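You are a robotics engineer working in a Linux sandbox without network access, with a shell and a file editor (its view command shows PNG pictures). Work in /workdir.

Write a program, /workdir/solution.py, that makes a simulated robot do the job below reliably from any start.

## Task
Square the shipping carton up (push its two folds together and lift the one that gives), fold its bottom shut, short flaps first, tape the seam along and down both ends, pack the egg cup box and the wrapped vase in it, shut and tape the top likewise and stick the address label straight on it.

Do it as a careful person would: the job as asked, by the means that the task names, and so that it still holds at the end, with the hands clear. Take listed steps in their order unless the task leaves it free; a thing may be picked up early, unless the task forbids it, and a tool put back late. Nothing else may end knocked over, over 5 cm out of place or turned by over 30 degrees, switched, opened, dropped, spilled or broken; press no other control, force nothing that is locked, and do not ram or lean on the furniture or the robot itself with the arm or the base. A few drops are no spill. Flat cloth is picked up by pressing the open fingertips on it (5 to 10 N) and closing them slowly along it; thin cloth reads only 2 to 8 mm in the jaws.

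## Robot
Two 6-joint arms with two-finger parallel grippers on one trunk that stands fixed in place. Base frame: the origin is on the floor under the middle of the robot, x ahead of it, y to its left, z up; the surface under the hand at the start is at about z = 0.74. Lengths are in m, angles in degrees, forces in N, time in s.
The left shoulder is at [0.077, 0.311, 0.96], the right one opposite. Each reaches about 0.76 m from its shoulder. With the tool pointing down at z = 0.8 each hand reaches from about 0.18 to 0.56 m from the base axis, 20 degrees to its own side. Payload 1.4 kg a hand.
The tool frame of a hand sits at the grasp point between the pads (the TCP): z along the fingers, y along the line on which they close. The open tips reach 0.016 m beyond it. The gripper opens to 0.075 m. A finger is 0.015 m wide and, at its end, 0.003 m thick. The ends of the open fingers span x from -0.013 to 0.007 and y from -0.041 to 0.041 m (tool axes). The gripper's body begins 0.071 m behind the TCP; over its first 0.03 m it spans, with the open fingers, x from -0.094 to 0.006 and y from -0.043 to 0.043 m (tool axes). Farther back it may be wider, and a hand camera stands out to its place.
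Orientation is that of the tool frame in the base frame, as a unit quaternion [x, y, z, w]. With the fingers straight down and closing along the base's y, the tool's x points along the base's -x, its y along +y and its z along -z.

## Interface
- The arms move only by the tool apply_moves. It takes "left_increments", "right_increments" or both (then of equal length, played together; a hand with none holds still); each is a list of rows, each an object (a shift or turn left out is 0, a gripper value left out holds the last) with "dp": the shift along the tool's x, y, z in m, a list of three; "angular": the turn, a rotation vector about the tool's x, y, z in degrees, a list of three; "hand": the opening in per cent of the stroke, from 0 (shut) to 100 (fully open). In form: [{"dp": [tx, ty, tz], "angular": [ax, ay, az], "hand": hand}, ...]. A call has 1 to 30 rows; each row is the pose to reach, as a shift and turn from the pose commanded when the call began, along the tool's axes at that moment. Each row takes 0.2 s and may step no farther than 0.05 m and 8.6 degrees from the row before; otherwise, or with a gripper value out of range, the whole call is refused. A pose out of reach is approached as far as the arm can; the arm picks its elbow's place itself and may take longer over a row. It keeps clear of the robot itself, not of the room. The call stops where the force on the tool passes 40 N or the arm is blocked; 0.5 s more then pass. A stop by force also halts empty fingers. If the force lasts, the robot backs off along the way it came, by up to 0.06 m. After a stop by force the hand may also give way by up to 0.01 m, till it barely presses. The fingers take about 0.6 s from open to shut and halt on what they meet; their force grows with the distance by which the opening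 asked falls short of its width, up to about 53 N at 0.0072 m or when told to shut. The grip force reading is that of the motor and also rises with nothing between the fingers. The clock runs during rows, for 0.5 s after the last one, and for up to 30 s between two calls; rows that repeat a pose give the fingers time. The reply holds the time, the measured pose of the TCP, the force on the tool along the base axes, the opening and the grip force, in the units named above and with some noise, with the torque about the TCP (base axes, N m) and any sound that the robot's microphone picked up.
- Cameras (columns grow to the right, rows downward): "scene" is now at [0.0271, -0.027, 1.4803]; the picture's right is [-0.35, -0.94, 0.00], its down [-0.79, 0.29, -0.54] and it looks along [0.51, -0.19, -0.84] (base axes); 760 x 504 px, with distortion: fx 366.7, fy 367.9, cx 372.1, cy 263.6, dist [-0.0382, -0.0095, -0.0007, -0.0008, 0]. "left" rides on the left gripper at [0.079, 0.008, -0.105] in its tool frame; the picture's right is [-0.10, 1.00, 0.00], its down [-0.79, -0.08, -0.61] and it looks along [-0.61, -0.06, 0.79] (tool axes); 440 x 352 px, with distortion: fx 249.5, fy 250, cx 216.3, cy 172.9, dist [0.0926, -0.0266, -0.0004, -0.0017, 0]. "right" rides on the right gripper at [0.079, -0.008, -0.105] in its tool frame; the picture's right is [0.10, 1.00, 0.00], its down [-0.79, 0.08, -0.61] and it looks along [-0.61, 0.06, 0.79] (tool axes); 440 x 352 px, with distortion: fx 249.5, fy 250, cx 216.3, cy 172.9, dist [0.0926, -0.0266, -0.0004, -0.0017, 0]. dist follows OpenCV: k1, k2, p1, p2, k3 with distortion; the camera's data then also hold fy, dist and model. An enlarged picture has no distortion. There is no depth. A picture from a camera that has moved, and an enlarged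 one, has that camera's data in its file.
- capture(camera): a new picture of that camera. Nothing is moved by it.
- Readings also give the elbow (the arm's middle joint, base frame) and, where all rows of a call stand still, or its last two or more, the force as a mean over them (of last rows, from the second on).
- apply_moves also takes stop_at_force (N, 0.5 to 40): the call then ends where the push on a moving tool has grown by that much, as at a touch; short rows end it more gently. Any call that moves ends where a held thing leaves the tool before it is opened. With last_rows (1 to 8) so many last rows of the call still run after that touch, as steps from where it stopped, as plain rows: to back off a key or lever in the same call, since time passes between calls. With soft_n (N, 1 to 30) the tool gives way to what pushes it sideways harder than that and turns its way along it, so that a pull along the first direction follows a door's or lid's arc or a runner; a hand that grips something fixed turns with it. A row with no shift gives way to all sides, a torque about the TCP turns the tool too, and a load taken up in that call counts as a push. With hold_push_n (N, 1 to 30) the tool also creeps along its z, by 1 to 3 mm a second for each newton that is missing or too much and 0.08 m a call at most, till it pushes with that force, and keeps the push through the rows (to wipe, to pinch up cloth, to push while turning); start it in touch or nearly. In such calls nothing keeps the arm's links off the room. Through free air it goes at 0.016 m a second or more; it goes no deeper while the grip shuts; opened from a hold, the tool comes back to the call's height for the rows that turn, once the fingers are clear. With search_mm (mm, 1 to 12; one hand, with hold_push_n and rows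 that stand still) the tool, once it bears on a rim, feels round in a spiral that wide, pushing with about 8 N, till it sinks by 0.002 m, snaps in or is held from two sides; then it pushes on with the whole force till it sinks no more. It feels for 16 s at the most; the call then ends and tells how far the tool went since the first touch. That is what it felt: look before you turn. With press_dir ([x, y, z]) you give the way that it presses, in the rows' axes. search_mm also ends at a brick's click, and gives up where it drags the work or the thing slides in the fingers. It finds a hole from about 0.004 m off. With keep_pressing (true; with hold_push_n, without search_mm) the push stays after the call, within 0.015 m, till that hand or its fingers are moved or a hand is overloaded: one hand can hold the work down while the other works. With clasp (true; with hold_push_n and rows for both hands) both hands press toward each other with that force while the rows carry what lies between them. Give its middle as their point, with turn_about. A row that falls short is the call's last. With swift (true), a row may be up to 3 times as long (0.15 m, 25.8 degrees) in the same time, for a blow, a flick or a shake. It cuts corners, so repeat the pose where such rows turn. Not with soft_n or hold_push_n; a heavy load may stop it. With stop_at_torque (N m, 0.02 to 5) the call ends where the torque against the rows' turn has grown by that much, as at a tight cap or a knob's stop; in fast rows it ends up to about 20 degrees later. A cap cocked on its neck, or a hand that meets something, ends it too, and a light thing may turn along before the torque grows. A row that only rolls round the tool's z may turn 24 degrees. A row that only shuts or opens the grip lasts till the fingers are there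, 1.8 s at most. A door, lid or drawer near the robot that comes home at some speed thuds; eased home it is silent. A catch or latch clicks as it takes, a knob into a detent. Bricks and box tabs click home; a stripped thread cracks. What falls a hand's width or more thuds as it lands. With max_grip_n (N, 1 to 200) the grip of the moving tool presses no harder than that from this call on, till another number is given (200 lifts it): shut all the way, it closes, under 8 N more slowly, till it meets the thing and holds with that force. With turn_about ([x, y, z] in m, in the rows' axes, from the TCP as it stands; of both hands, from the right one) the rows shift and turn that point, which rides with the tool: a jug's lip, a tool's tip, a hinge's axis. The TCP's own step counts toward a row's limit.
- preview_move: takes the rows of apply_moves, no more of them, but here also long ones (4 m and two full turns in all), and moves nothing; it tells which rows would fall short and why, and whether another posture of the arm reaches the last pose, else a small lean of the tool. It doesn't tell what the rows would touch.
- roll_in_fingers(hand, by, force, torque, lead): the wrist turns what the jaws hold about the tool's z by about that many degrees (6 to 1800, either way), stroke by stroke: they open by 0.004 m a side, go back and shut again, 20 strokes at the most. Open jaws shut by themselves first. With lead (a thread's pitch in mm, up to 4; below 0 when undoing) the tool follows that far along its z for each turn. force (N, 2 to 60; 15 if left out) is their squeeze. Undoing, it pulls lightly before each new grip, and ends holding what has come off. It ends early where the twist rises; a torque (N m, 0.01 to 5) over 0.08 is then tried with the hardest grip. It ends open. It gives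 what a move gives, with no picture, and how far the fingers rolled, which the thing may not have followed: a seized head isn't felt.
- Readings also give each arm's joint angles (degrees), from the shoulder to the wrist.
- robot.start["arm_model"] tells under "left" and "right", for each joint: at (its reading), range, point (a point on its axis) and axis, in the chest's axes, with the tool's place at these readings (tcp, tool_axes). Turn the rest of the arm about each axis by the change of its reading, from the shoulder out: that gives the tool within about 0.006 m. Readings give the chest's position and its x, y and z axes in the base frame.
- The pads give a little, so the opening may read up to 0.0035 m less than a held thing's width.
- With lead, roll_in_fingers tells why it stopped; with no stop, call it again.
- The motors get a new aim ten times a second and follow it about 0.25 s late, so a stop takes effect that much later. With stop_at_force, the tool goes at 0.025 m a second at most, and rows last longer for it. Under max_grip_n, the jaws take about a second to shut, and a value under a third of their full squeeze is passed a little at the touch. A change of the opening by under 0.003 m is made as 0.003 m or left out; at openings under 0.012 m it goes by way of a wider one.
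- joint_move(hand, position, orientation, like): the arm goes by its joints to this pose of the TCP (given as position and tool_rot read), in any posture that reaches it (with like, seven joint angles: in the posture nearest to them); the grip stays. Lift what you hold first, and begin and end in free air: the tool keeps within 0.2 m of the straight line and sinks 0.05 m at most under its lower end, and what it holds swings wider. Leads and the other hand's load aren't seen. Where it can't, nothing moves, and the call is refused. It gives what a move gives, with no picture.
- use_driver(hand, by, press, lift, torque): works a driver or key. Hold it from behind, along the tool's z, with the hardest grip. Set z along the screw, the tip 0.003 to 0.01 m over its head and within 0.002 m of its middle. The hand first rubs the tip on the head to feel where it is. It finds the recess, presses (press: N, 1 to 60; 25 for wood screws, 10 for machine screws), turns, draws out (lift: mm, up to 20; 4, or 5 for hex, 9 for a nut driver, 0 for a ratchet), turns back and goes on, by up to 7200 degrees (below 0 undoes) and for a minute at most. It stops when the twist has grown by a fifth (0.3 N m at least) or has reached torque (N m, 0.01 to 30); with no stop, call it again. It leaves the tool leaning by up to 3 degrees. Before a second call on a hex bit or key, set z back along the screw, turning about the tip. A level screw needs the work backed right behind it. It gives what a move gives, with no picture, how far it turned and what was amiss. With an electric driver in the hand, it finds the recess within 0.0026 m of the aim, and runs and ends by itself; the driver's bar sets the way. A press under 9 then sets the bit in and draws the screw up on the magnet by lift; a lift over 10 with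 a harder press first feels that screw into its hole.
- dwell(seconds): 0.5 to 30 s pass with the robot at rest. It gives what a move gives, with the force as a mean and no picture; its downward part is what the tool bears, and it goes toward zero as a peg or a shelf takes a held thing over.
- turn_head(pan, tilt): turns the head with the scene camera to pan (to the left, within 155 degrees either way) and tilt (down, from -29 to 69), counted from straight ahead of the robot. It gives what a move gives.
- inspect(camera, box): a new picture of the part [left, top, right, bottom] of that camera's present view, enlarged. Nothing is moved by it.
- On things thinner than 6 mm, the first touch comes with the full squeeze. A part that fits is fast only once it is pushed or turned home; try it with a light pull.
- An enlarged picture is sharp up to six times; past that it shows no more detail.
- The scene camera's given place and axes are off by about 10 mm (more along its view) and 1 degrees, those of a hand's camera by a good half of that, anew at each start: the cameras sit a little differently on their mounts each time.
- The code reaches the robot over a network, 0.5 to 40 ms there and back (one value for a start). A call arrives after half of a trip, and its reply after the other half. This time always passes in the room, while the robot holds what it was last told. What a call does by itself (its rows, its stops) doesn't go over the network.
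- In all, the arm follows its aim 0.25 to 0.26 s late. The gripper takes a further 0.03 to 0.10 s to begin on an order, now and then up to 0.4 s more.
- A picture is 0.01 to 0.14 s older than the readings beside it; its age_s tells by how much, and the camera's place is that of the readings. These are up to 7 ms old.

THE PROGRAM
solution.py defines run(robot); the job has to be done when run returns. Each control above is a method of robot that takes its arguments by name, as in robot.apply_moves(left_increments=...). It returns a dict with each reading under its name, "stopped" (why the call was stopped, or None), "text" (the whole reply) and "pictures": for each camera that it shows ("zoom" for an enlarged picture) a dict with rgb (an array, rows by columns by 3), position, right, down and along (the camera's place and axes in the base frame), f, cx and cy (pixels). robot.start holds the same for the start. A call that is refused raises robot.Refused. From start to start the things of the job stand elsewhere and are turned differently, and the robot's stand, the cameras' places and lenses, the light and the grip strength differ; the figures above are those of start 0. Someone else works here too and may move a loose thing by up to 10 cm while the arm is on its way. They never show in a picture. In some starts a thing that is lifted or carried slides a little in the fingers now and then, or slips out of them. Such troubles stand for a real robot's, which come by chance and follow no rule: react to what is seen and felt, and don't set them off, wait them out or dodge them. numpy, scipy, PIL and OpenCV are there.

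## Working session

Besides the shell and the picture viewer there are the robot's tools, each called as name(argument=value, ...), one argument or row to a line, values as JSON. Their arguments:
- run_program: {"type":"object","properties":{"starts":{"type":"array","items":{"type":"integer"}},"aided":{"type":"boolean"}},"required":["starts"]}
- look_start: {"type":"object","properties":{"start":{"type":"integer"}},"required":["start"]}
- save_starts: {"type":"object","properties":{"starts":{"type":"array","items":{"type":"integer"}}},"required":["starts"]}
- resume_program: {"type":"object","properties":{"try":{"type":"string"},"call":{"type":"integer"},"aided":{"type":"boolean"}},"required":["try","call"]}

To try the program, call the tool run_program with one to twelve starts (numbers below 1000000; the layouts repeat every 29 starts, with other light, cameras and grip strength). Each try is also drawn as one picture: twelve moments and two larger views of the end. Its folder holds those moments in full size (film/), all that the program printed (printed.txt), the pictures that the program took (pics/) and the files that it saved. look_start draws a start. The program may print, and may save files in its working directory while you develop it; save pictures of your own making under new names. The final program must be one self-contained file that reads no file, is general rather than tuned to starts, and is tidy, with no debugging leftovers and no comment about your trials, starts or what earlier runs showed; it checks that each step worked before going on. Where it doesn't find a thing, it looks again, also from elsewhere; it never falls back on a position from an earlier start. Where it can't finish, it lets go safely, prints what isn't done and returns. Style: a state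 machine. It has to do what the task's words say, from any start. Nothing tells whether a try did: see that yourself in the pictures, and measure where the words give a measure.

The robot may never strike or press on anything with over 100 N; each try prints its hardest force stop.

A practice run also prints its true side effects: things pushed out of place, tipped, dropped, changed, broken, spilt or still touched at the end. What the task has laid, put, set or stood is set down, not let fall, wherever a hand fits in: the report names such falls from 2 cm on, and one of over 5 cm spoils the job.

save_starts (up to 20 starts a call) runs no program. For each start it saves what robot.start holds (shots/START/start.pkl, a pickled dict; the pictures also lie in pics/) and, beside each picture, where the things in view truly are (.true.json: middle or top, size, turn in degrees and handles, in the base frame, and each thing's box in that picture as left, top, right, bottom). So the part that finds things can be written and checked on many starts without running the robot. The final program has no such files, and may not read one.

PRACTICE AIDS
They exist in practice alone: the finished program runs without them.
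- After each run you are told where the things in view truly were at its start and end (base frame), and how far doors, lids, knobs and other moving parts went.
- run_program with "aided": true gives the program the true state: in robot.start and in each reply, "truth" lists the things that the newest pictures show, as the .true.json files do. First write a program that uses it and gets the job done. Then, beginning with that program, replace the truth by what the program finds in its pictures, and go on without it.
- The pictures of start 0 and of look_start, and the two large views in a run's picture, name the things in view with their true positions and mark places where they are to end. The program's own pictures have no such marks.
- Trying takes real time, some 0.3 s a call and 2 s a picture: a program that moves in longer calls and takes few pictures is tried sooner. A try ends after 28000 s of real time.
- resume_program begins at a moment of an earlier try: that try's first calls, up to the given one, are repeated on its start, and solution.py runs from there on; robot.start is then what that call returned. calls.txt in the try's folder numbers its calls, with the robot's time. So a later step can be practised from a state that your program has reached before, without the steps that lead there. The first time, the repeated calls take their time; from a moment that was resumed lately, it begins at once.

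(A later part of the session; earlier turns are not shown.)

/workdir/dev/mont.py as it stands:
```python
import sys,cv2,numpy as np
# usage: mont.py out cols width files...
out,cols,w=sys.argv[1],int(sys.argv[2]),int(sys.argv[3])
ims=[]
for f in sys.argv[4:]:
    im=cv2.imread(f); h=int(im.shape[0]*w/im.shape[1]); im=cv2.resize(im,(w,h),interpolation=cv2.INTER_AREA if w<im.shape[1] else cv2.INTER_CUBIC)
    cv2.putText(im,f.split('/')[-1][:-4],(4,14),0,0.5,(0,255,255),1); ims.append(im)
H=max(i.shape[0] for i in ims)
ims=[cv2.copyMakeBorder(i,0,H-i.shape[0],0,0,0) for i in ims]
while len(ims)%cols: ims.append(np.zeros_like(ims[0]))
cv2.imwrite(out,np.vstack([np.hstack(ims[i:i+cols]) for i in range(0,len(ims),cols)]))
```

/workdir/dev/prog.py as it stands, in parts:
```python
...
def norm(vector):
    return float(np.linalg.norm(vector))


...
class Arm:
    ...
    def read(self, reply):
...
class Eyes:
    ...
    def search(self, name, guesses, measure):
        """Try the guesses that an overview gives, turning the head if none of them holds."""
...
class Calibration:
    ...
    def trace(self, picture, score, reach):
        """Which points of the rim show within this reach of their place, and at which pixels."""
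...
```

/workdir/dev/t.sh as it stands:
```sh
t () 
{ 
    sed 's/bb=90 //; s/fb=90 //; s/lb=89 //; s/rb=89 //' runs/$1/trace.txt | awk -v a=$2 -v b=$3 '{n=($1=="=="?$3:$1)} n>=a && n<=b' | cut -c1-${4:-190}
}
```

```bash
cd /workdir; . dev/t.sh; t 138_start2912 612 720 210 | grep -v "swivel"; ls runs/138_start2912/*.png
```

```text
612 fold_short_flaps:1679 | l [0.408,0.134,0.955] d[2,2,-1] r1 F[0,-1,-2] w0.0 | r [0.418,-0.116,0.955] d[1,1,-1] r1 F[0,1,-1] w0.0
613 fold_short_flaps:1680 | l [0.332,0.361,1.003] d[2,1,3] r1 F[0,1,0] w0.0 | r [0.334,-0.359,1.003] d[4,1,3] r1 F[1,0,0] w0.0
== FOLD_LONG2 615
616 find_box ([0.412, 0.008], -89) skew -1 flaps [91.0, 91.0, 3.0, -1.0] err [-1.0, 2.0] -0.7 lt=81 lw=90 rt=82 front [0.341, 0.005, 0.795] 91/90
627 find_box ([0.44, -0.009], -25) skew -1 flaps [92.0, 92.0, 1.0, -3.0] err [-2.0, 2.0] -0.5 lt=81 lw=90 rt=82 front [0.412, -0.076, 0.795] 155/90
628 fold_long_flaps:1713 | l [0.489,0.097,0.945] d[-1,0,-8] r2 F[-2,0,-1] w0.0 | r [0.385,-0.113,0.948] d[-5,3,-5] r2 F[0,-1,1] w0.0
629 fold_long_flaps:1714 | l [0.477,0.085,0.892] d[-7,2,-7] r2 F[1,0,0] w0.0 | r [0.389,-0.105,0.89] d[-8,-3,-9] r3 F[-1,-1,1] w0.0
630 fold_long_flaps:1715 | l [0.484,0.095,0.907] d[4,0,-1] r1 F[2,0,-1] w0.0 | r [0.389,-0.104,0.913] d[5,2,4] r1 F[0,1,1] w0.0
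631 fold_long_flaps:1715 | l [0.483,0.096,0.908] d[3,1,0] r1 F[2,0,0] w0.0 | r [0.386,-0.105,0.91] d[2,2,2] r1 F[1,1,0] w0.0
632 fold_long_flaps:1716 | l [0.475,0.069,0.899] d[-3,0,0] r1 F[2,0,0] w0.0 | r [0.402,-0.091,0.894] d[-1,-3,-5] r1 F[-2,-2,0] w0.0
633 fold_long_flaps:1716 | l [0.474,0.06,0.899] d[1,0,0] r0 F[3,-1,0] w0.0 | r [0.404,-0.08,0.897] d[-3,-1,-2] r1 F[-1,-1,0] w0.0
634 fold_long_flaps:1717 | l [0.469,0.053,0.898] d[-1,0,-1] r0 F[4,2,0] w0.0 | r [0.409,-0.072,0.899] d[-1,0,0] r0 F[-2,-4,1] w0.0
635 fold_long_flaps:1717 | l [0.465,0.046,0.897] d[1,4,-1] r1 F[4,5,2] w0.0 | r [0.414,-0.062,0.897] d[-2,-1,-1] r0 F[-4,-6,2] w0.0
636 fold_long_flaps:1717 | l [0.466,0.043,0.893] d[7,12,0] r2 F[2,9,5] w0.0 | r [0.422,-0.062,0.887] d[1,-13,-6] r3 F[-6,-9,5] w0.0
637 fold_long_flaps:1717 | l [0.466,0.04,0.892] d[7,9,-1] r2 F[1,12,6] w0.0 | r [0.422,-0.061,0.887] d[1,-11,-6] r3 F[-2,-9,2] w0.0
638 fold_long_flaps:1717 | l [0.474,0.037,0.884] d[19,14,0] r4 F[3,13,10] w0.0 | r [0.423,-0.058,0.885] d[-2,-17,1] r3 F[-11,-15,13] w0.0
639 fold_long_flaps:1717 | l [0.469,0.031,0.882] d[14,8,-2] r4 F[6,10,6] w0.0 | r [0.426,-0.047,0.876] d[1,-6,-8] r2 F[-2,-9,5] w0.0
640 fold_long_flaps:1717 | l [0.42,-0.009,0.865] d[-33,-26,-9] r8 F[4,3,3] w0.0 | r [0.408,-0.005,0.863] d[-20,30,-11] r8 F[-1,-3,0] w0.0
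641 fold_long_flaps:1717 | l [0.417,0.001,0.858] d[-36,-16,-16] r8 F[0,1,-1] w0.0 | r [0.42,-0.02,0.874] d[-7,16,0] r4 F[0,0,-2] w0.0
642 fold_long_flaps:1717 | l [0.44,0.014,0.857] d[-11,0,-7] r3 F[1,0,0] w0.0 | r [0.425,-0.034,0.858] d[-3,-1,-6] r1 F[-1,0,1] w0.0
643 fold_long_flaps:1717 | l [0.447,0.017,0.858] d[-5,3,-6] r2 F[2,-1,0] w0.0 | r [0.428,-0.036,0.86] d[0,-2,-4] r1 F[1,1,-1] w0.0
644 fold_long_flaps:1717 | l [0.45,0.019,0.85] d[-1,4,-5] r1 F[0,0,1] w0.0 | r [0.427,-0.036,0.853] d[-2,-3,-2] r1 F[-1,1,2] w0.0
645 fold_long_flaps:1717 | l [0.45,0.016,0.851] d[-1,2,-4] r1 F[-1,1,0] w0.0 | r [0.428,-0.035,0.853] d[0,-2,-2] r0 F[-1,0,2] w0.0
646 fold_long_flaps:1719 | l [0.448,0.018,0.844] d[-3,4,-9] r2 F[0,0,2] w0.0 | r [0.429,-0.033,0.851] d[0,0,-2] r0 F[-1,2,5] w0.0
648 fold_long_flaps:1723 | l [0.491,0.098,0.941] d[1,2,-2] r0 F[-2,0,0] w0.0 | r [0.392,-0.113,0.946] d[2,2,3] r1 F[1,2,0] w0.0
649 fold_long_flaps:1724 | l [0.331,0.358,1.003] d[1,-2,3] r1 F[1,0,1] w0.0 | r [0.332,-0.363,1.001] d[2,-3,1] r1 F[0,-1,-2] w0.0
667 recover:2306 | l [0.329,0.358,1.0] d[0,-1,0] r0 F[1,0,0] w0.0 | r [0.329,-0.36,1.0] d[0,0,0] r0 F[0,1,0] w0.0
668 recover:2311 | l [0.318,0.36,1.036] d[1,-1,-1] r1 F[0,0,-1] w0.0
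669 recover:2311 | r [0.318,-0.362,1.036] d[1,0,0] r1 F[1,0,-1] w0.0
670 recover:2311 | l [0.326,0.357,0.994] d[-4,-3,-6] r2 F[0,1,0] w0.0 | r [0.325,-0.358,0.994] d[-5,2,-6] r2 F[-1,0,1] w0.0
== FOLD_LONG2 672
673 find_box ([0.374, -0.062], -41) skew -1 flaps [96.0, 97.0, 34.0, 8.0] err [-3.0, 2.0] -0.6 bb=89 bt=9 ft=33 lt=84 lw=90 rt=85 front [0.331, -0.119, 0.795] 140/90
674 swing:1739 | l [0.454,0.033,0.896] d[-3,-1,-4] r1 F[0,0,0] w0.0 | r [0.292,-0.158,0.904] d[0,0,4] r0 F[1,-1,1] w0.0
676 swing:1740 | l [0.439,0.015,0.796] d[-1,1,-4] r0 F[-1,0,1] w0.0 | r [0.303,-0.143,0.802] d[-5,-3,2] r1 F[0,0,-1] w0.0
677 recover:2306 | l [0.441,0.028,0.808] d[1,1,0] r0 F[1,0,-1] w0.0 | r [0.292,-0.147,0.813] d[-1,-1,-1] r0 F[0,0,-1] w0.0
678 recover:2311 | l [0.442,0.04,0.837] d[-1,0,-5] r0 F[0,0,-1] w0.0
679 recover:2311 | r [0.283,-0.149,0.853] d[4,1,5] r1 F[0,-1,-2] w0.0
680 recover:2311 | l [0.446,0.056,0.919] d[1,2,-6] r1 F[0,1,-1] w0.0
681 recover:2311 | r [0.271,-0.154,0.935] d[5,0,3] r2 F[0,-1,-1] w0.0
682 recover:2311 | l [0.452,0.061,1.012] d[5,0,-1] r2 F[-4,0,-1] w0.0
683 recover:2311 | r [0.263,-0.155,1.017] d[4,1,-2] r0 F[-1,-1,-1] w0.0
684 recover:2311 | l [0.328,0.36,1.001] d[-2,0,1] r0 F[2,0,0] w0.0 | r [0.331,-0.36,0.997] d[1,0,-3] r2 F[-1,0,-1] w0.0
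== FOLD_LONG2 686
687 find_box ([0.349, -0.043], 41) skew 17 flaps [96.0, 93.0, -18.0, -17.0] err [-28.0, 21.0] 80.9 bb=89 bt=9 ft=33 lt=84 lw=90 rt=85 front [0.331, -0.119, 0.795] 140/90
697 recover:2306 | l [0.275,-0.013,0.891] d[2,0,0] r0 F[0,1,2] w0.0 | r [0.332,-0.36,0.998] d[1,1,0] r0 F[0,0,0] w0.0
698 recover:2311 | r [0.323,-0.363,1.035] d[2,-1,1] r1 F[0,0,0] w0.0
699 recover:2311 | l [0.329,0.364,1.003] d[-1,4,3] r2 F[1,0,1] w0.0 | r [0.33,-0.361,1.003] d[0,-1,3] r0 F[0,-1,1] w0.0
== FOLD_LONG2 701
702 find_box ([0.326, -0.037], 40) skew 22 flaps [92.0, 88.0, -32.0, -16.0] err [-38.0, 24.0] 77.5 bb=89 bt=8 fb=89 ft=35 lt=84 lw=90 rt=85 front [0.32, -0.118, 0.795] 143/90
712 recover:2306 | l [0.248,-0.02,0.887] d[0,0,0] r0 F[0,-1,0] w0.0 | r [0.33,-0.361,1.002] d[0,0,0] r0 F[-1,0,0] w0.0
713 recover:2311 | r [0.321,-0.363,1.041] d[1,-1,2] r1 F[1,0,-1] w0.0
714 recover:2311 | l [0.328,0.363,1.001] d[-2,3,1] r2 F[0,1,0] w0.0 | r [0.33,-0.361,0.999] d[0,-1,-1] r1 F[0,0,2] w0.0
== FOLD_LONG2 716
717 find_box ([0.309, -0.039], 29) skew 31 flaps [90.0, 83.0, -55.0, -8.0] err [-49.0, 29.0] 61.1 bb=89 bt=8 fb=89 ft=35 lt=84 lw=90 rt=85 front [0.319, -0.129, 0.795] 147/90
runs/138_start2912/film.png
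runs/138_start2912/s038_SURVEY.png
runs/138_start2912/s066_CLEAR.png
runs/138_start2912/s091_CLEAR.png
runs/138_start2912/s112_CLEAR.png
runs/138_start2912/s142_DRAW_IN.png
runs/138_start2912/s163_OPEN_UP.png
runs/138_start2912/s191_SQUARE.png
runs/138_start2912/s194_SQUARE.png
runs/138_start2912/s211_STAND_UP.png
runs/138_start2912/s246_FOLD_SHORT.png
runs/138_start2912/s286_FOLD_LONG.png
runs/138_start2912/s330_FOLD_LONG.png
runs/138_start2912/s344_REACH_GUN.png
runs/138_start2912/s358_REACH_GUN.png
runs/138_start2912/s371_REACH_GUN.png
runs/138_start2912/s377_REACH_GUN.png
runs/138_start2912/s393_TAKE_GUN.png
runs/138_start2912/s411_SET_GUN.png
runs/138_start2912/s420_TAPE_UP.png
runs/138_start2912/s436_TAPE_ALONG.png
runs/138_start2912/s443_TAPE_OVER.png
runs/138_start2912/s452_TAPE_DOWN.png
runs/138_start2912/s458_CUT_TAPE.png
runs/138_start2912/s468_CHECK_TAPE.png
runs/138_start2912/s482_LAY_GUN.png
runs/138_start2912/s511_TURN_OVER.png
runs/138_start2912/s515_TURN_OVER.png
runs/138_start2912/s530_FETCH2.png
runs/138_start2912/s544_PACK2.png
runs/138_start2912/s559_FETCH2.png
runs/138_start2912/s573_PACK2.png
runs/138_start2912/s579_FETCH2.png
runs/138_start2912/s614_FOLD_SHORT2.png
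runs/138_start2912/s671_FOLD_LONG2.png
runs/138_start2912/s685_FOLD_LONG2.png
runs/138_start2912/s700_FOLD_LONG2.png
runs/138_start2912/s715_FOLD_LONG2.png
runs/138_start2912/s727_FOLD_LONG2.png
runs/138_start2912/s795_FOLD_LONG2.png
```

```bash
cd /workdir; cat > tmp/fl.py <<'EOF'
import re,glob,numpy as np
for r in sorted(glob.glob('runs/13[3-8]_*')):
    try: L=open(r+'/trace.txt').read().splitlines()
    except: continue
    out=[];cur=None;lastbox=''
    for l in L:
        if 'find_box' in l:
            if cur is not None:
                m=re.search(r'find_box \(\[(.*?)\], (-?\d+)\).*flaps \[(.*?)\]',l)
                sh=np.array(eval('['+m[1]+']'))-cur['p']
                out.append('[%s n%d F%.0f/%.0f lag%.0f mv%.0f/%d -> %s]'%(cur['short'],cur['n'],cur['F'][0],cur['F'][1],cur['lag'],1000*np.linalg.norm(sh),int(m[2])-cur['yaw'],' '.join(x.strip()[:-2] for x in m[3].split(',')[2:])))
                cur=None
            lastbox=l
        if 'fold_long_flaps' in l:
            if cur is None:
                m=re.search(r'find_box \(\[(.*?)\], (-?\d+)\) skew (-?\d+)',lastbox)
                sh=re.findall(r'[lr][tb]=(-?\d+)',lastbox)
                cur=dict(n=0,F=[0,0],lag=0,p=np.array(eval('['+m[1]+']')),yaw=int(m[2]),short='sk%s '%m[3]+'/'.join(sh))
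            cur['n']+=1
            for i,f in enumerate(re.findall(r'F\[(.*?)\]',l)):
                f=np.array(eval(f)); cur['F'][i if ' l [' in l else 1]=max(cur['F'][i if ' l [' in l else 1],np.linalg.norm(f[:2]))
            for d in re.findall(r'd\[(.*?)\]',l): cur['lag']=max(cur['lag'],np.linalg.norm(eval(d)))
    print(r[5:],*out)
EOF
python3 tmp/fl.py | cut -c1-260
```

```text
133_start1017 [sk-3 91/91 n20 F9/9 lag14 mv0/0 -> 54 53] [sk2 89/81/89/82 n20 F9/12 lag29 mv3/1 -> 54 54]
133_start1160 [sk-3 91/89 n21 F8/9 lag14 mv2/0 -> 54 53] [sk2 89/81/89/82 n21 F10/12 lag30 mv4/2 -> 55 54]
133_start1166 [sk-3 91/90 n19 F7/9 lag13 mv1/0 -> 53 53] [sk1 89/81/89/82 n23 F13/14 lag33 mv30/-2 -> 32 86] [sk0 89/84/89/84 n20 F2/5 lag14 mv0/0 -> 54 54]
133_start1167 [sk-3 90/91 n20 F9/9 lag13 mv3/0 -> 53 54] [sk2 89/81/89/82 n20 F9/12 lag29 mv3/2 -> 54 55]
133_start1169 [sk-3 91/90 n19 F9/9 lag12 mv2/0 -> 54 54] [sk2 89/81/89/82 n21 F11/14 lag25 mv5/2 -> 55 54]
133_start1170 [sk-4 89/91 n18 F7/9 lag14 mv1/0 -> 53 49] [sk2 89/82/89/82 n19 F9/11 lag29 mv3/0 -> 55 55]
133_start1172 [sk-3 91/90 n20 F7/9 lag14 mv3/0 -> 55 53] [sk2 89/82/89/82 n19 F9/11 lag26 mv3/1 -> 55 53]
133_start1173 [sk-3 90/90 n19 F7/9 lag13 mv2/1 -> 55 54] [sk2 89/81/89/82 n20 F11/13 lag29 mv4/1 -> 55 53]
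134_start1174 [sk-4 90/90 n20 F7/8 lag12 mv1/0 -> 55 54] [sk2 89/81/89/82 n20 F9/13 lag27 mv2/1 -> 53 54]
134_start1175 [sk-3 91/89 n18 F8/9 lag12 mv1/0 -> 54 50] [sk2 89/81/89/82 n22 F8/13 lag30 mv6/3 -> 54 54]
134_start1176 [sk-3 90/90 n17 F7/8 lag10 mv2/0 -> 55 52] [sk2 89/81/89/82 n21 F9/14 lag26 mv5/2 -> 56 53]
134_start1177 [sk-3 90/90 n19 F7/9 lag14 mv2/-1 -> 55 54] [sk2 89/81/89/82 n21 F9/14 lag24 mv4/1 -> 55 53]
134_start1178 [sk-3 90/90 n18 F7/9 lag13 mv1/0 -> 56 55] [sk3 89/81/89/82 n20 F9/12 lag26 mv4/1 -> 54 54]
134_start1180 [sk-3 90/91 n21 F8/9 lag15 mv1/0 -> 55 53]
134_start1181 [sk-4 89/90 n19 F9/9 lag14 mv2/1 -> 53 57] [sk1 89/81/89/82 n21 F10/13 lag28 mv4/2 -> 52 55]
134_start1184 [sk-3 90/89 n20 F7/10 lag16 mv1/0 -> 54 54] [sk1 89/81/89/82 n22 F9/14 lag26 mv2/1 -> 54 54]
134_start1185 [sk-4 91/90 n21 F9/9 lag18 mv3/1 -> 55 54] [sk2 89/81/89/82 n21 F9/13 lag22 mv3/1 -> 54 54]
134_start1186 [sk-3 91/90 n18 F7/9 lag14 mv4/1 -> 55 53] [sk2 89/81/89/82 n21 F9/15 lag40 mv76/4 -> 86 37]
134_start1187 [sk-4 91/90 n18 F8/8 lag8 mv0/0 -> 54 54] [sk2 89/81/89/82 n21 F9/12 lag25 mv6/2 -> 54 54]
134_start1188 [sk-3 90/90 n22 F9/10 lag25 mv15/2 -> 41 54]
135_start1175
136_start1175
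137_start1161 [sk-3 89/90 n20 F8/9 lag11 mv4/1 -> 53 55] [sk2 89/81/89/82 n21 F9/12 lag23 mv3/1 -> 55 53]
137_start1162 [sk-3 91/88 n18 F8/7 lag14 mv0/0 -> 54 53] [sk2 89/81/89/82 n21 F9/11 lag30 mv4/2 -> 54 54]
137_start1163 [sk-3 90/90 n20 F8/9 lag13 mv3/0 -> 54 54] [sk2 89/82/89/81 n22 F12/13 lag14 mv3/1 -> 55 54]
137_start1164 [sk-4 91/90 n19 F7/8 lag14 mv0/0 -> 54 55] [sk2 89/81/89/82 n20 F9/14 lag22 mv2/1 -> 53 55]
137_start1175 [sk-3 91/90 n20 F9/9 lag16 mv1/0 -> 54 52] [sk2 89/81/89/82 n21 F10/14 lag30 mv4/3 -> 54 54]
137_start1177 [sk-3 90/91 n19 F8/9 lag16 mv1/1 -> 54 53] [sk2 89/81/89/82 n20 F9/13 lag32 mv6/3 -> 55 53]
137_start1179 [sk-4 90/90 n20 F8/9 lag13 mv1/0 -> 57 56] [sk2 89/81/89/82 n22 F8/12 lag26 mv8/3 -> 55 56]
137_start1180 [sk-3 89/90 n20 F8/8 lag15 mv1/1 -> 55 54] [sk2 89/82/89/81 n22 F12/12 lag32 mv2/1 -> 54 54]
137_start1182 [sk-4 89/91 n18 F8/9 lag12 mv2/1 -> 55 55] [sk2 89/81/89/82 n23 F10/13 lag14 mv4/2 -> 54 55]
137_start1183 [sk-3 91/89 n18 F7/8 lag13 mv0/0 -> 54 53] [sk2 89/82/89/81 n20 F11/12 lag36 mv3/1 -> 55 54]
137_start1186 [sk-3 90/89 n21 F7/10 lag17 mv2/0 -> 54 53] [sk2 89/81/89/82 n21 F9/14 lag26 mv4/1 -> 55 54]
137_start1188 [sk-3 91/91 n22 F8/9 lag14 mv4/1 -> 55 53] [sk2 89/81/89/82 n19 F9/13 lag28 mv4/2 -> 56 53]
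138_start1183 [sk-3 91/90 n18 F7/9 lag14 mv2/0 -> 55 53] [sk2 89/81/89/82 n21 F9/13 lag19 mv3/1 -> 54 54]
138_start2900
138_start2905 [sk-3 91/90 n21 F9/9 lag15 mv5/1 -> 55 54] [sk2 89/81/89/82 n22 F9/13 lag33 mv15/8 -> 53 47]
138_start2906 [sk-3 89/90 n18 F8/8 lag14 mv1/1 -> 55 53] [sk2 89/81/89/82 n22 F10/13 lag23 mv4/2 -> 55 53]
138_start2907 [sk-3 89/90 n20 F7/9 lag13 mv5/2 -> 54 55] [sk2 89/82/89/81 n24 F12/14 lag17 mv3/1 -> 54 55]
138_start2908 [sk-4 91/90 n20 F7/9 lag14 mv1/0 -> 53 53] [sk2 89/81/89/82 n21 F9/12 lag29 mv4/0 -> 54 54]
138_start2909 [sk-3 91/91 n19 F7/10 lag14 mv2/0 -> 54 54] [sk2 89/81/89/82 n21 F10/13 lag24 mv5/2 -> 55 53]
138_start2910 [sk-3 90/90 n19 F8/8 lag14 mv2/1 -> 53 50] [sk2 89/81/89/82 n22 F10/14 lag15 mv2/2 -> 53 55]
138_start2911 [sk-3 89/89 n18 F7/9 lag15 mv2/0 -> 54 54] [sk2 89/81/89/82 n22 F11/13 lag16 mv4/2 -> 54 54]
138_start2912 [sk-3 90/91 n22 F9/8 lag27 mv24/3 -> 35 43] [sk1 90/91 n24 F4/5 lag14 mv3/0 -> 53 54] [sk-1 89/81/89/82 n21 F13/19 lag43 mv85/-16 -> 34 8] [sk-8 89/84/89/85 n24 F8/5 lag28 mv75/-3 -> 33 86]
138_start2914 [sk-4 89/91 n18 F7/8 lag12 mv2/2 -> 55 56] [sk2 89/82/89/82 n23 F10/11 lag31 mv1/1 -> 53 55]
138_start2920 [sk-3 90/91 n19 F7/8 lag13 mv4/0 -> 53 54] [sk3 89/81/89/82 n23 F10/14 lag31 mv4/2 -> 54 54]
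```

```bash
cd /workdir; python3 dev/mont.py tmp/c.png 2 760 runs/138_start2912/s614_FOLD_SHORT2.png runs/138_start2912/s671_FOLD_LONG2.png runs/138_start2912/s286_FOLD_LONG.png runs/138_start2912/s795_FOLD_LONG2.png
```

```text
(no output)
```

View /workdir/tmp/c.png

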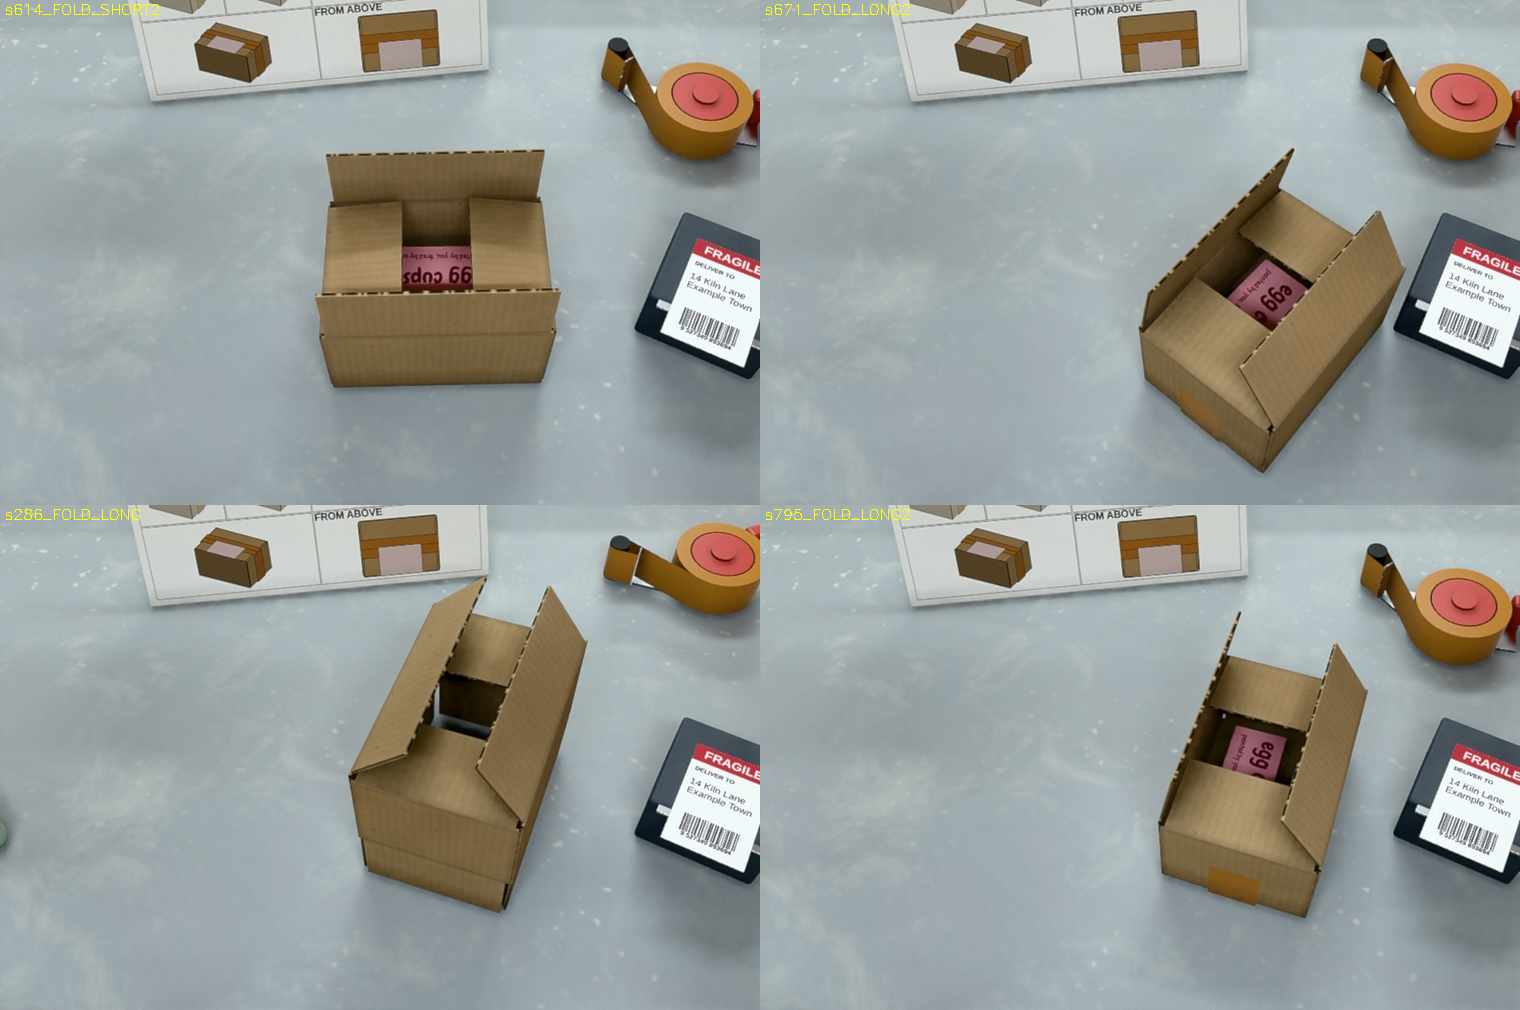

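```bash
cd /workdir; cat dev/src/50_wares.py; cat dev/exp.py
```

```text
# ------------------------------------------------------------------------- skills: calibrating

def calibrate(rig, eyes, flat):
    """Show the flat carton to each camera and the fingertips to the head; True if all agrees."""
    sightings = Calibration(eyes, flat)
    sightings.add_carton(eyes.look(flat.centre, 0.65))
    for arm in rig.arms:
        for turn in (25, -35):
            yaw = yaw_of(flat.centre - arm.base) + turn * arm.side
            views = [Goal(at_height(flat.centre - back * heading(yaw), 0.99),
                          aim(yaw, atan2(0.35, back + 0.08) + 24), 0)
                     for back in (0.2, 0.26, 0.14, 0.32, 0.08, 0.38, 0.02)]
            rig.fly({arm: arm.first_in_reach(views)})
            picture = eyes.picture(arm)
            sightings.add_carton(picture)
            sightings.add_tip(picture, arm)
        rig.rest(arm)
    for spots in ([(0.45, 0.13, 0.97), (0.45, -0.11, 0.97)], [(0.36, 0.14, 0.86), (0.34, -0.07, 0.87)],
                  [(0.57, 0.14, 0.86), (0.56, -0.06, 0.87)], [(0.42, 0.48, 0.86), (0.52, -0.3, 0.95)]):
        rig.fly({arm: Goal(spot, aim(yaw_of(spot - arm.base) - 45 * arm.side, 20, 90 * arm.side), at=TIP)
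                 for arm, spot in zip(rig.arms, spots)})
        for arm in rig.arms:
            sightings.add_tip(eyes.look(arm.at(TIP), 0.2), arm)
    agreed = sightings.solve()
    rig.wait(0.5)
    for arm in rig.arms:
        arm.stay()
    rig.rest()
    return agreed


# ------------------------------------------------------------------------------ skills: the wares

class Grasp:
    """A grip across a ware: `along` from its middle, leaning back along it and tilted across it."""

    def __init__(self, ware, lean, tilt, along):
        self.ware, self.lean, self.tilt, self.along = ware, lean, tilt, along
        self.loose, self.firm = ware.size[1] + 0.014, abs(tilt) <= 20

    def goal(self, centre, yaw, up=0.0, width=None, tilt=None, down=0):
        """The hand's goal for the ware at this place; the lower fingertip keeps off the table."""
        tilt = self.tilt if tilt is None else tilt
        lowest = 0.005 + ((width or self.loose) / 2 + 0.003) * abs(sin(tilt)) + 0.007 * sin(self.lean)
        up += max(-self.ware.grip_depth, lowest - self.ware.size[2] / 2)
        return Goal(centre + self.along * heading(yaw) + up * Z,
                    rot(heading(yaw), tilt) @ aim(yaw, 90 - self.lean), width, -down * Z, TIP)


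def plan_grasp(arm, item):
    """The most upright grasp of the item that the arm reaches, and the yaw of the hand."""
    choices = itertools.product(range(0, 46, 5), range(-44, 45, 4), (0, -0.02, 0.02))
    for choice in sorted(choices, key=lambda choice: choice[0] + 3 * abs(choice[1]) + 700 * abs(choice[2])):
        grasp = Grasp(item.ware, *choice)
        for yaw in sorted((item.yaw, item.yaw + 180), key=lambda yaw: abs(wrap(yaw))):
            goals = grasp.goal(item.centre, yaw), hover(grasp.goal(item.centre, yaw))
            if all(arm.room(goal.point, goal.axes, TIP) >= 4 for goal in goals):
                return grasp, yaw
    raise Trouble(f"the {item.ware.name} is out of reach")


def hover(goal, width=OPEN):
    return Goal(goal.point + goal.axes @ (0.02, 0, -0.11), goal.axes, width, at=TIP)


def seek(rig, eyes, ware):
    """Find a ware with the head's camera, or else with that of the left hand."""
    arm = rig.left
    rig.aside(arm)
    try:
        return eyes.find_item(ware)
    except Trouble:
        for spot in np.array([(0.27, 0.6, 1), (0.42, 0.47, 1), (0.45, 0.27, 1), (0.38, 0.05, 1)]):
            rig.fly({arm: Goal(spot, aim(yaw_of(spot - arm.base), 70), OPEN)})
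            seen = eyes.item_under(arm, Item(ware, *spot[:2], 0))
            if seen:
                return seen
        raise


def take_hold(rig, eyes, item):
    """Close the left hand on the item, after checking from above it that it still lies there."""
    arm = rig.left
    rig.relax()
    for _ in range(4):
        grasp, yaw = plan_grasp(arm, item)
        rig.fly({arm: hover(grasp.goal(item.centre, yaw))})
        rig.settle(arm)
        seen = eyes.item_under(arm, item)
        if not seen:
            seen = seek(rig, eyes, item.ware)
            rig.fly({arm: hover(grasp.goal(item.centre, yaw))})
        if norm(seen.point - item.point) < 0.015 and abs(wrap(seen.yaw - yaw, 180)) < 6:
            break
        item = seen
    else:
        raise Trouble(f"the {item.ware.name} keeps moving")
    centre = (item.centre + seen.centre) / 2
    above = grasp.goal(centre, yaw, width=OPEN)
    above.point = above.point - 0.045 * above.axes[:, 2]
    rig.move({arm: above}, speed=0.1)
    rig.settle(arm)
    rig.track({arm: grasp.goal(centre, yaw, width=OPEN)}, speed=0.05)
    if arm.lag() @ arm.axes[:, 2] > 0.015:
        raise Trouble(f"the fingers landed on the {item.ware.name}")
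    rig.move({arm: grasp.goal(centre, yaw, width=grasp.loose)})
    rig.settle(arm)
    rig.jaws(arm, 0, force=20 if grasp.firm else 6)
    check_held(arm, item.ware)
    return grasp


def lift(rig, grasp):
    arm = rig.left
    arm.carry(1)
    rig.move({arm: hover(Goal(arm.aimed(TIP), arm.wanted[1]), None)}, speed=0.1)
    check_held(arm, grasp.ware)


def draw_nearer(rig):
    """Slide what the left hand holds toward its shoulder and let go of it."""
    arm = rig.left
    way = unit((arm.base - arm.position) * (1, 1, 0))
    rig.track(*[{arm: Goal(arm.aimed() + far * way, push=0.7 * way - Z)} for far in (0.03, 0.06, 0.09)],
              speed=0.05, bearing=True)
    rig.jaws(arm, OPEN)
    rig.relax()
    rig.move({arm: hover(Goal(arm.aimed(TIP), arm.wanted[1]))}, speed=0.1)


def check_held(arm, ware):
    if not ware.size[2] - 0.008 < arm.width < OPEN - 0.004:
        raise Trouble(f"the {ware.name} is not in the hand")


def set_down(rig, grasp, place):
    """Lay the held ware on the table as `place` lies."""
    arm = rig.left

    def over(up, **more):
        return {arm: grasp.goal(place.centre, place.yaw, up, tilt=grasp.tilt / 2, **more)}

    rig.fly(over(0.09))
    check_held(arm, grasp.ware)
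    rig.track(over(0.025), speed=0.1)
    arm.carry()
    rig.track(over(0, down=1), speed=0.04)
    rig.jaws(arm, OPEN)
    rig.move({arm: hover(over(0)[arm])}, speed=0.1)


def lay_in(rig, grasp, box, side):
    """Lay the held ware on the carton's floor, along the long wall on this side.

    The hand comes upright on the way down: only so does it fit between the short flaps.  By the
    left wall it stops a little higher, to keep the wrist off their edges.
    """
    arm, (_, width, high) = rig.left, grasp.ware.size

    def over(up, forward=0):
        part = np.clip((0.2 - up) / 0.12, 0, 1)
        across = side * part * (0.06 - width / 2 - 0.15 * max(up - 0.025, 0))
        return {arm: Goal(box.at(0, across, 0.019 + high / 2 + up),
                          rot(box.ex, 11 * side * part) @ aim(box.yaw, 74 + 18 * part + forward))}

    rig.fly({arm: Goal([0.38, 0.38, 1.0], aim(box.yaw, 74))}, over(0.215))
    rig.settle(arm)
    check_held(arm, grasp.ware)
    for up in (0.14, 0.08, 0.05, 0.025, 0.008 * (side > 0)):
        rig.track(over(up), speed=0.08 if up > 0.06 else 0.04)
        if arm.lag()[2] < -0.012:
            break
    if arm.position[2] > TABLE + 0.1:
        raise Trouble(f"the {grasp.ware.name} does not go down into the carton")
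    arm.carry()
    rig.move({arm: Goal(arm.aimed() - 0.004 * side * box.ey, width=arm.width + 0.011)}, max_grip_n=200)
    for forward in (0, 5, 8):
        rig.move(over(0.05, forward), speed=0.05)
        if arm.lag()[2] < 0.009:
            break
        rig.move(over(up, forward), speed=0.05)
    rig.move(over(0.08), over(0.14), over(0.19), speed=0.1)


"dev driver: checkpoints, trace, snapshots"
import sys, time, glob, traceback, json
import prog
from prog import *
from harness import *
CFG=json.load(open('/workdir/dev/cfg.json'))
def short(T):
    o=[]; g=lambda n:T.get('shipping carton '+n)
    for n,t in sorted(T.items()):
        if 'now' in t and ('left wall' in n or 'flap' in n and abs(t['now'])>4): o.append(''.join(w[0] for w in n.split()[2:4])+'=%d'%t['now'])
    t=T.get('shipping carton')
    if t: o.append('front %s %d/%d'%(np.round(t['centre'],3).tolist(),t['yaw'],t['tilt']))
    return ' '.join(o)
def true_box(T):
    l,r=(np.array(T[f'shipping carton {s} wall']['centre']) for s in('left','right')); return (l+r)/2,yaw_of(r-l)
class Loose(pickle.Unpickler):
    def find_class(self,m,n):
        if n=='State': return lambda v:State(v) if v in [s.value for s in State] else State[CFG.get('was',{}).get(v,'FETCH')]
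        return super().find_class(m,n)
def run(robot):
    px=Proxy(robot); job=None; tr=open('trace.txt','w',buffering=1); T=px.truth
    if robot.start.get('time_s',0)>0:
        key=(robot.start['time_s'],list(robot.start['left_position']))
        for f in sorted(glob.glob('/workdir/runs/*/ck*.state'),key=lambda f:(round(abs(float(f[:-6].split('_')[-1])-key[0]),1),-int(f[14:17])))[:6]:
            try: k,n,t,j=Loose(open(f,'rb')).load()
            except Exception: continue
            print(f[14:],key[0],np.subtract(k[1],key[1]))
            if np.allclose(k[1],key[1],atol=3e-3) and abs(k[0]-key[0])<3: job=j; px.n=n; T.update(t); job.rig.robot=px; break
        assert job
    else: job=Job(px)
    rig,eyes=job.rig,job.eyes
    if isinstance(rig.sounds,str): rig.sounds=collections.Counter(); job.to_do=list(Step)
    fresh=Job(px)
    for o,f in ((job,fresh),(rig,fresh.rig),(eyes,fresh.eyes),*zip(rig.arms,fresh.rig.arms)):
        for k,v in vars(f).items(): vars(o).setdefault(k,v)
    if eyes.grey is None and hasattr(eyes,'greys'): eyes.grey=eyes.greys['scene']
    def snap(name,P=None,size=0.6):
        if P is None: P=np.array([0.43,0.04,0.85])
        if eyes.pan is None: return
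        old=px.last; Eyes.look(eyes,P,size); cv2.imwrite(f's{px.n:03d}_{name}.png',px.last['pictures']['zoom']['rgb'][:,:,::-1])
    move=Rig.move
    def traced(self,*legs,**k):
        fr=[f for f in traceback.extract_stack()[:-1] if f.filename.endswith(('prog.py','<string>'))]; fr=[f for f in fr if f.filename=='<string>' or f.lineno>Path.row.__code__.co_firstlineno+20] or fr
        try: move(self,*legs,**k)
        finally:
            f=fr[-1]; s=f'{px.n} {f.name}:{f.lineno}'
            for a in rig.arms:
                gs=[leg[a] for leg in legs if a in leg]
                if gs:
                    at=gs[-1].at; s+=f" | {a.name[0]} {np.round(a.at(at),3).tolist()} d{np.round(-a.lag(at)*1000).astype(int).tolist()} r{angle_between(a.axes,a.wanted[1]):.0f} F{np.round(px.last.get(a.name+'_ft_force',0)).astype(int).tolist()} w{a.width*1000:.1f}"
            s=s.replace(', ',',')+(' ~'+px.last['heard'] if px.last.get('heard') else '')
            if f.name in CFG['snap']:
                c=CFG['snap'][f.name]; a=[a for a in rig.arms if any(a in leg for leg in legs)][-1]
                snap(f'{f.name[:8]}{f.lineno}',a.position if c[0]=='hand' else np.array(c[0]),c[1]); s+=' :: '+short(T)+''.join(f" {n[:5]} {np.round(T[n]['centre'],3).tolist()} {T[n]['yaw']:.0f}/{T[n]['tilt']}" for n in c[2:] if n in T)
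            print(s,file=tr)
    Rig.move=traced
    def watch(name,show):
        f=getattr(Eyes,name)
        def g(self,*a,**k):
            r=f(self,*a,**k)
            try: s=show(r) if r is not None else None
            except KeyError: s=''
            print(px.n,name,r is not None and hasattr(r,'point') and (np.round(r.point[:2],3).tolist(),round(r.yaw)),s,file=tr); return r
        setattr(Eyes,name,g)
    def err(n,p,yaw,per=360): t=T[n]; return f"err {((p-t['centre'])[:2]*1000).round().tolist()} {wrap(yaw-t['yaw'],per):.1f}"
    for n in('find_flat','find_tube'): watch(n,lambda r:f'angle {r.angle:.0f} '+err('shipping carton',r.at(0.1),r.yaw)+' '+short(T))
    for n in('find_item','item_under'): watch(n,lambda r:r.ware.name+' '+err(r.ware.name,r.point,r.yaw,180))
    watch('find_label',lambda r:err('address label',r.point,r.yaw-90)); watch('find_gun',lambda r:err('red tape gun',r.at(0.035,0.009),r.yaw+180))
    watch('find_box',lambda r:f'skew {r.skew:.0f} flaps {np.round(r.flaps).tolist()} '+(f"err {((r.point-true_box(T)[0])[:2]*1000).round().tolist()} {wrap(r.yaw-true_box(T)[1],180):.1f} "+short(T) if T else ''))
    def true_held():
        t=T['red tape gun']; a=rig.right; h,c=(a.axes.T@(np.array(p)-a.position) for p in(t['handles'][0],t['centre'])); d=c-h
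        sw=atan2(-d[2],d[0]); l=rot(Y,sw).T@h; return f"true out {l[0]+0.129:.3f} deep {h[2]+(l[0])*sin(sw):.3f} swing {sw:.0f}"
    watch('gun_in_hand',lambda r:str(np.round(r.values,3))+(true_held() if 'red tape gun' in T else ''))
    watch('label_in_hand',lambda r:str(np.round(r.values,4)))
    watch('stands_open',lambda r:str(r)); watch('tape_depth',lambda r:str(r))
    watch('measure_gun',lambda r:err('red tape gun',r.at(0.035,0.009),r.yaw+180))
    watch('measure_label',lambda r:err('address label',r.point,r.yaw-90))
    if CFG.get('script'):
        env=dict(globals(),**locals())
        try: exec(open('/workdir/dev/'+CFG['script']).read(),env)
        except Exception: print(''.join(traceback.format_exc().splitlines(True)[-7:]))
        return
    t0=time.time(); line=''
    try:
      while job.state is not State.DONE and job.tries()<CFG.get('visits',Job.VISITS)+(2 if job.state.name in('CLEAR','SQUARE','TAKE_GUN','TIDY') else 7 if job.state.name in('REACH_GUN',) else 0):
        name=job.state.name+('' if job.bottom_up else '2')
        if name==CFG.get('stop') and line: break
        if line or not px.n:
          if px.n:
            rig.wait(0.5); rig.robot=None
            pickle.dump(((px.last['time_s'],list(px.last['left_position'])),px.n,T,job),open(f"ck{px.n:03d}_{name}_{px.last['time_s']:.1f}.state",'wb')); rig.robot=px
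        print('==',name,px.n,file=tr); line+=f' {name}@{px.n}'
        job.step()
        if CFG.get('film'): snap(name,None,0.7)
      if job.state is not State.DONE and not CFG.get('stop'): print('== GIVE_UP',px.n,file=tr); job.give_up()
    finally:
        print(line,'->',job.state.name,px.n,f'{time.time()-t0:.0f}s',short(T))
        if job.state is State.DONE:
            snap('end',job.box.at(up=0.08),0.35)
            try:
                c,y=true_box(T); l=T['address label']; print('label',((np.array(l['centre'])-c)@rot(Z,y)*1000).round(),round(wrap(l['yaw']+90-y,180)),[s.name for s in job.to_do])
            except KeyError as e: print('no truth',e)
            if CFG.get('far'):
                try:
                    via={rig.left:Goal([0.5,0.3,0.98],aim(-60,10,60),0.075)}
                    rig.fly(via,{rig.left:Goal([0.59,0.18,0.9],aim(-75,0,90),0.075)}); eyes.picture(rig.left); cv2.imwrite('far.png',px.last['pictures']['zoom']['rgb'][:,:,::-1]); rig.fly(via); rig.rest()
                except Trouble as e: print('far',e)
        if CFG.get("away",0): px.turn_head(pan=150,tilt=-20); px.capture(camera='scene')
```

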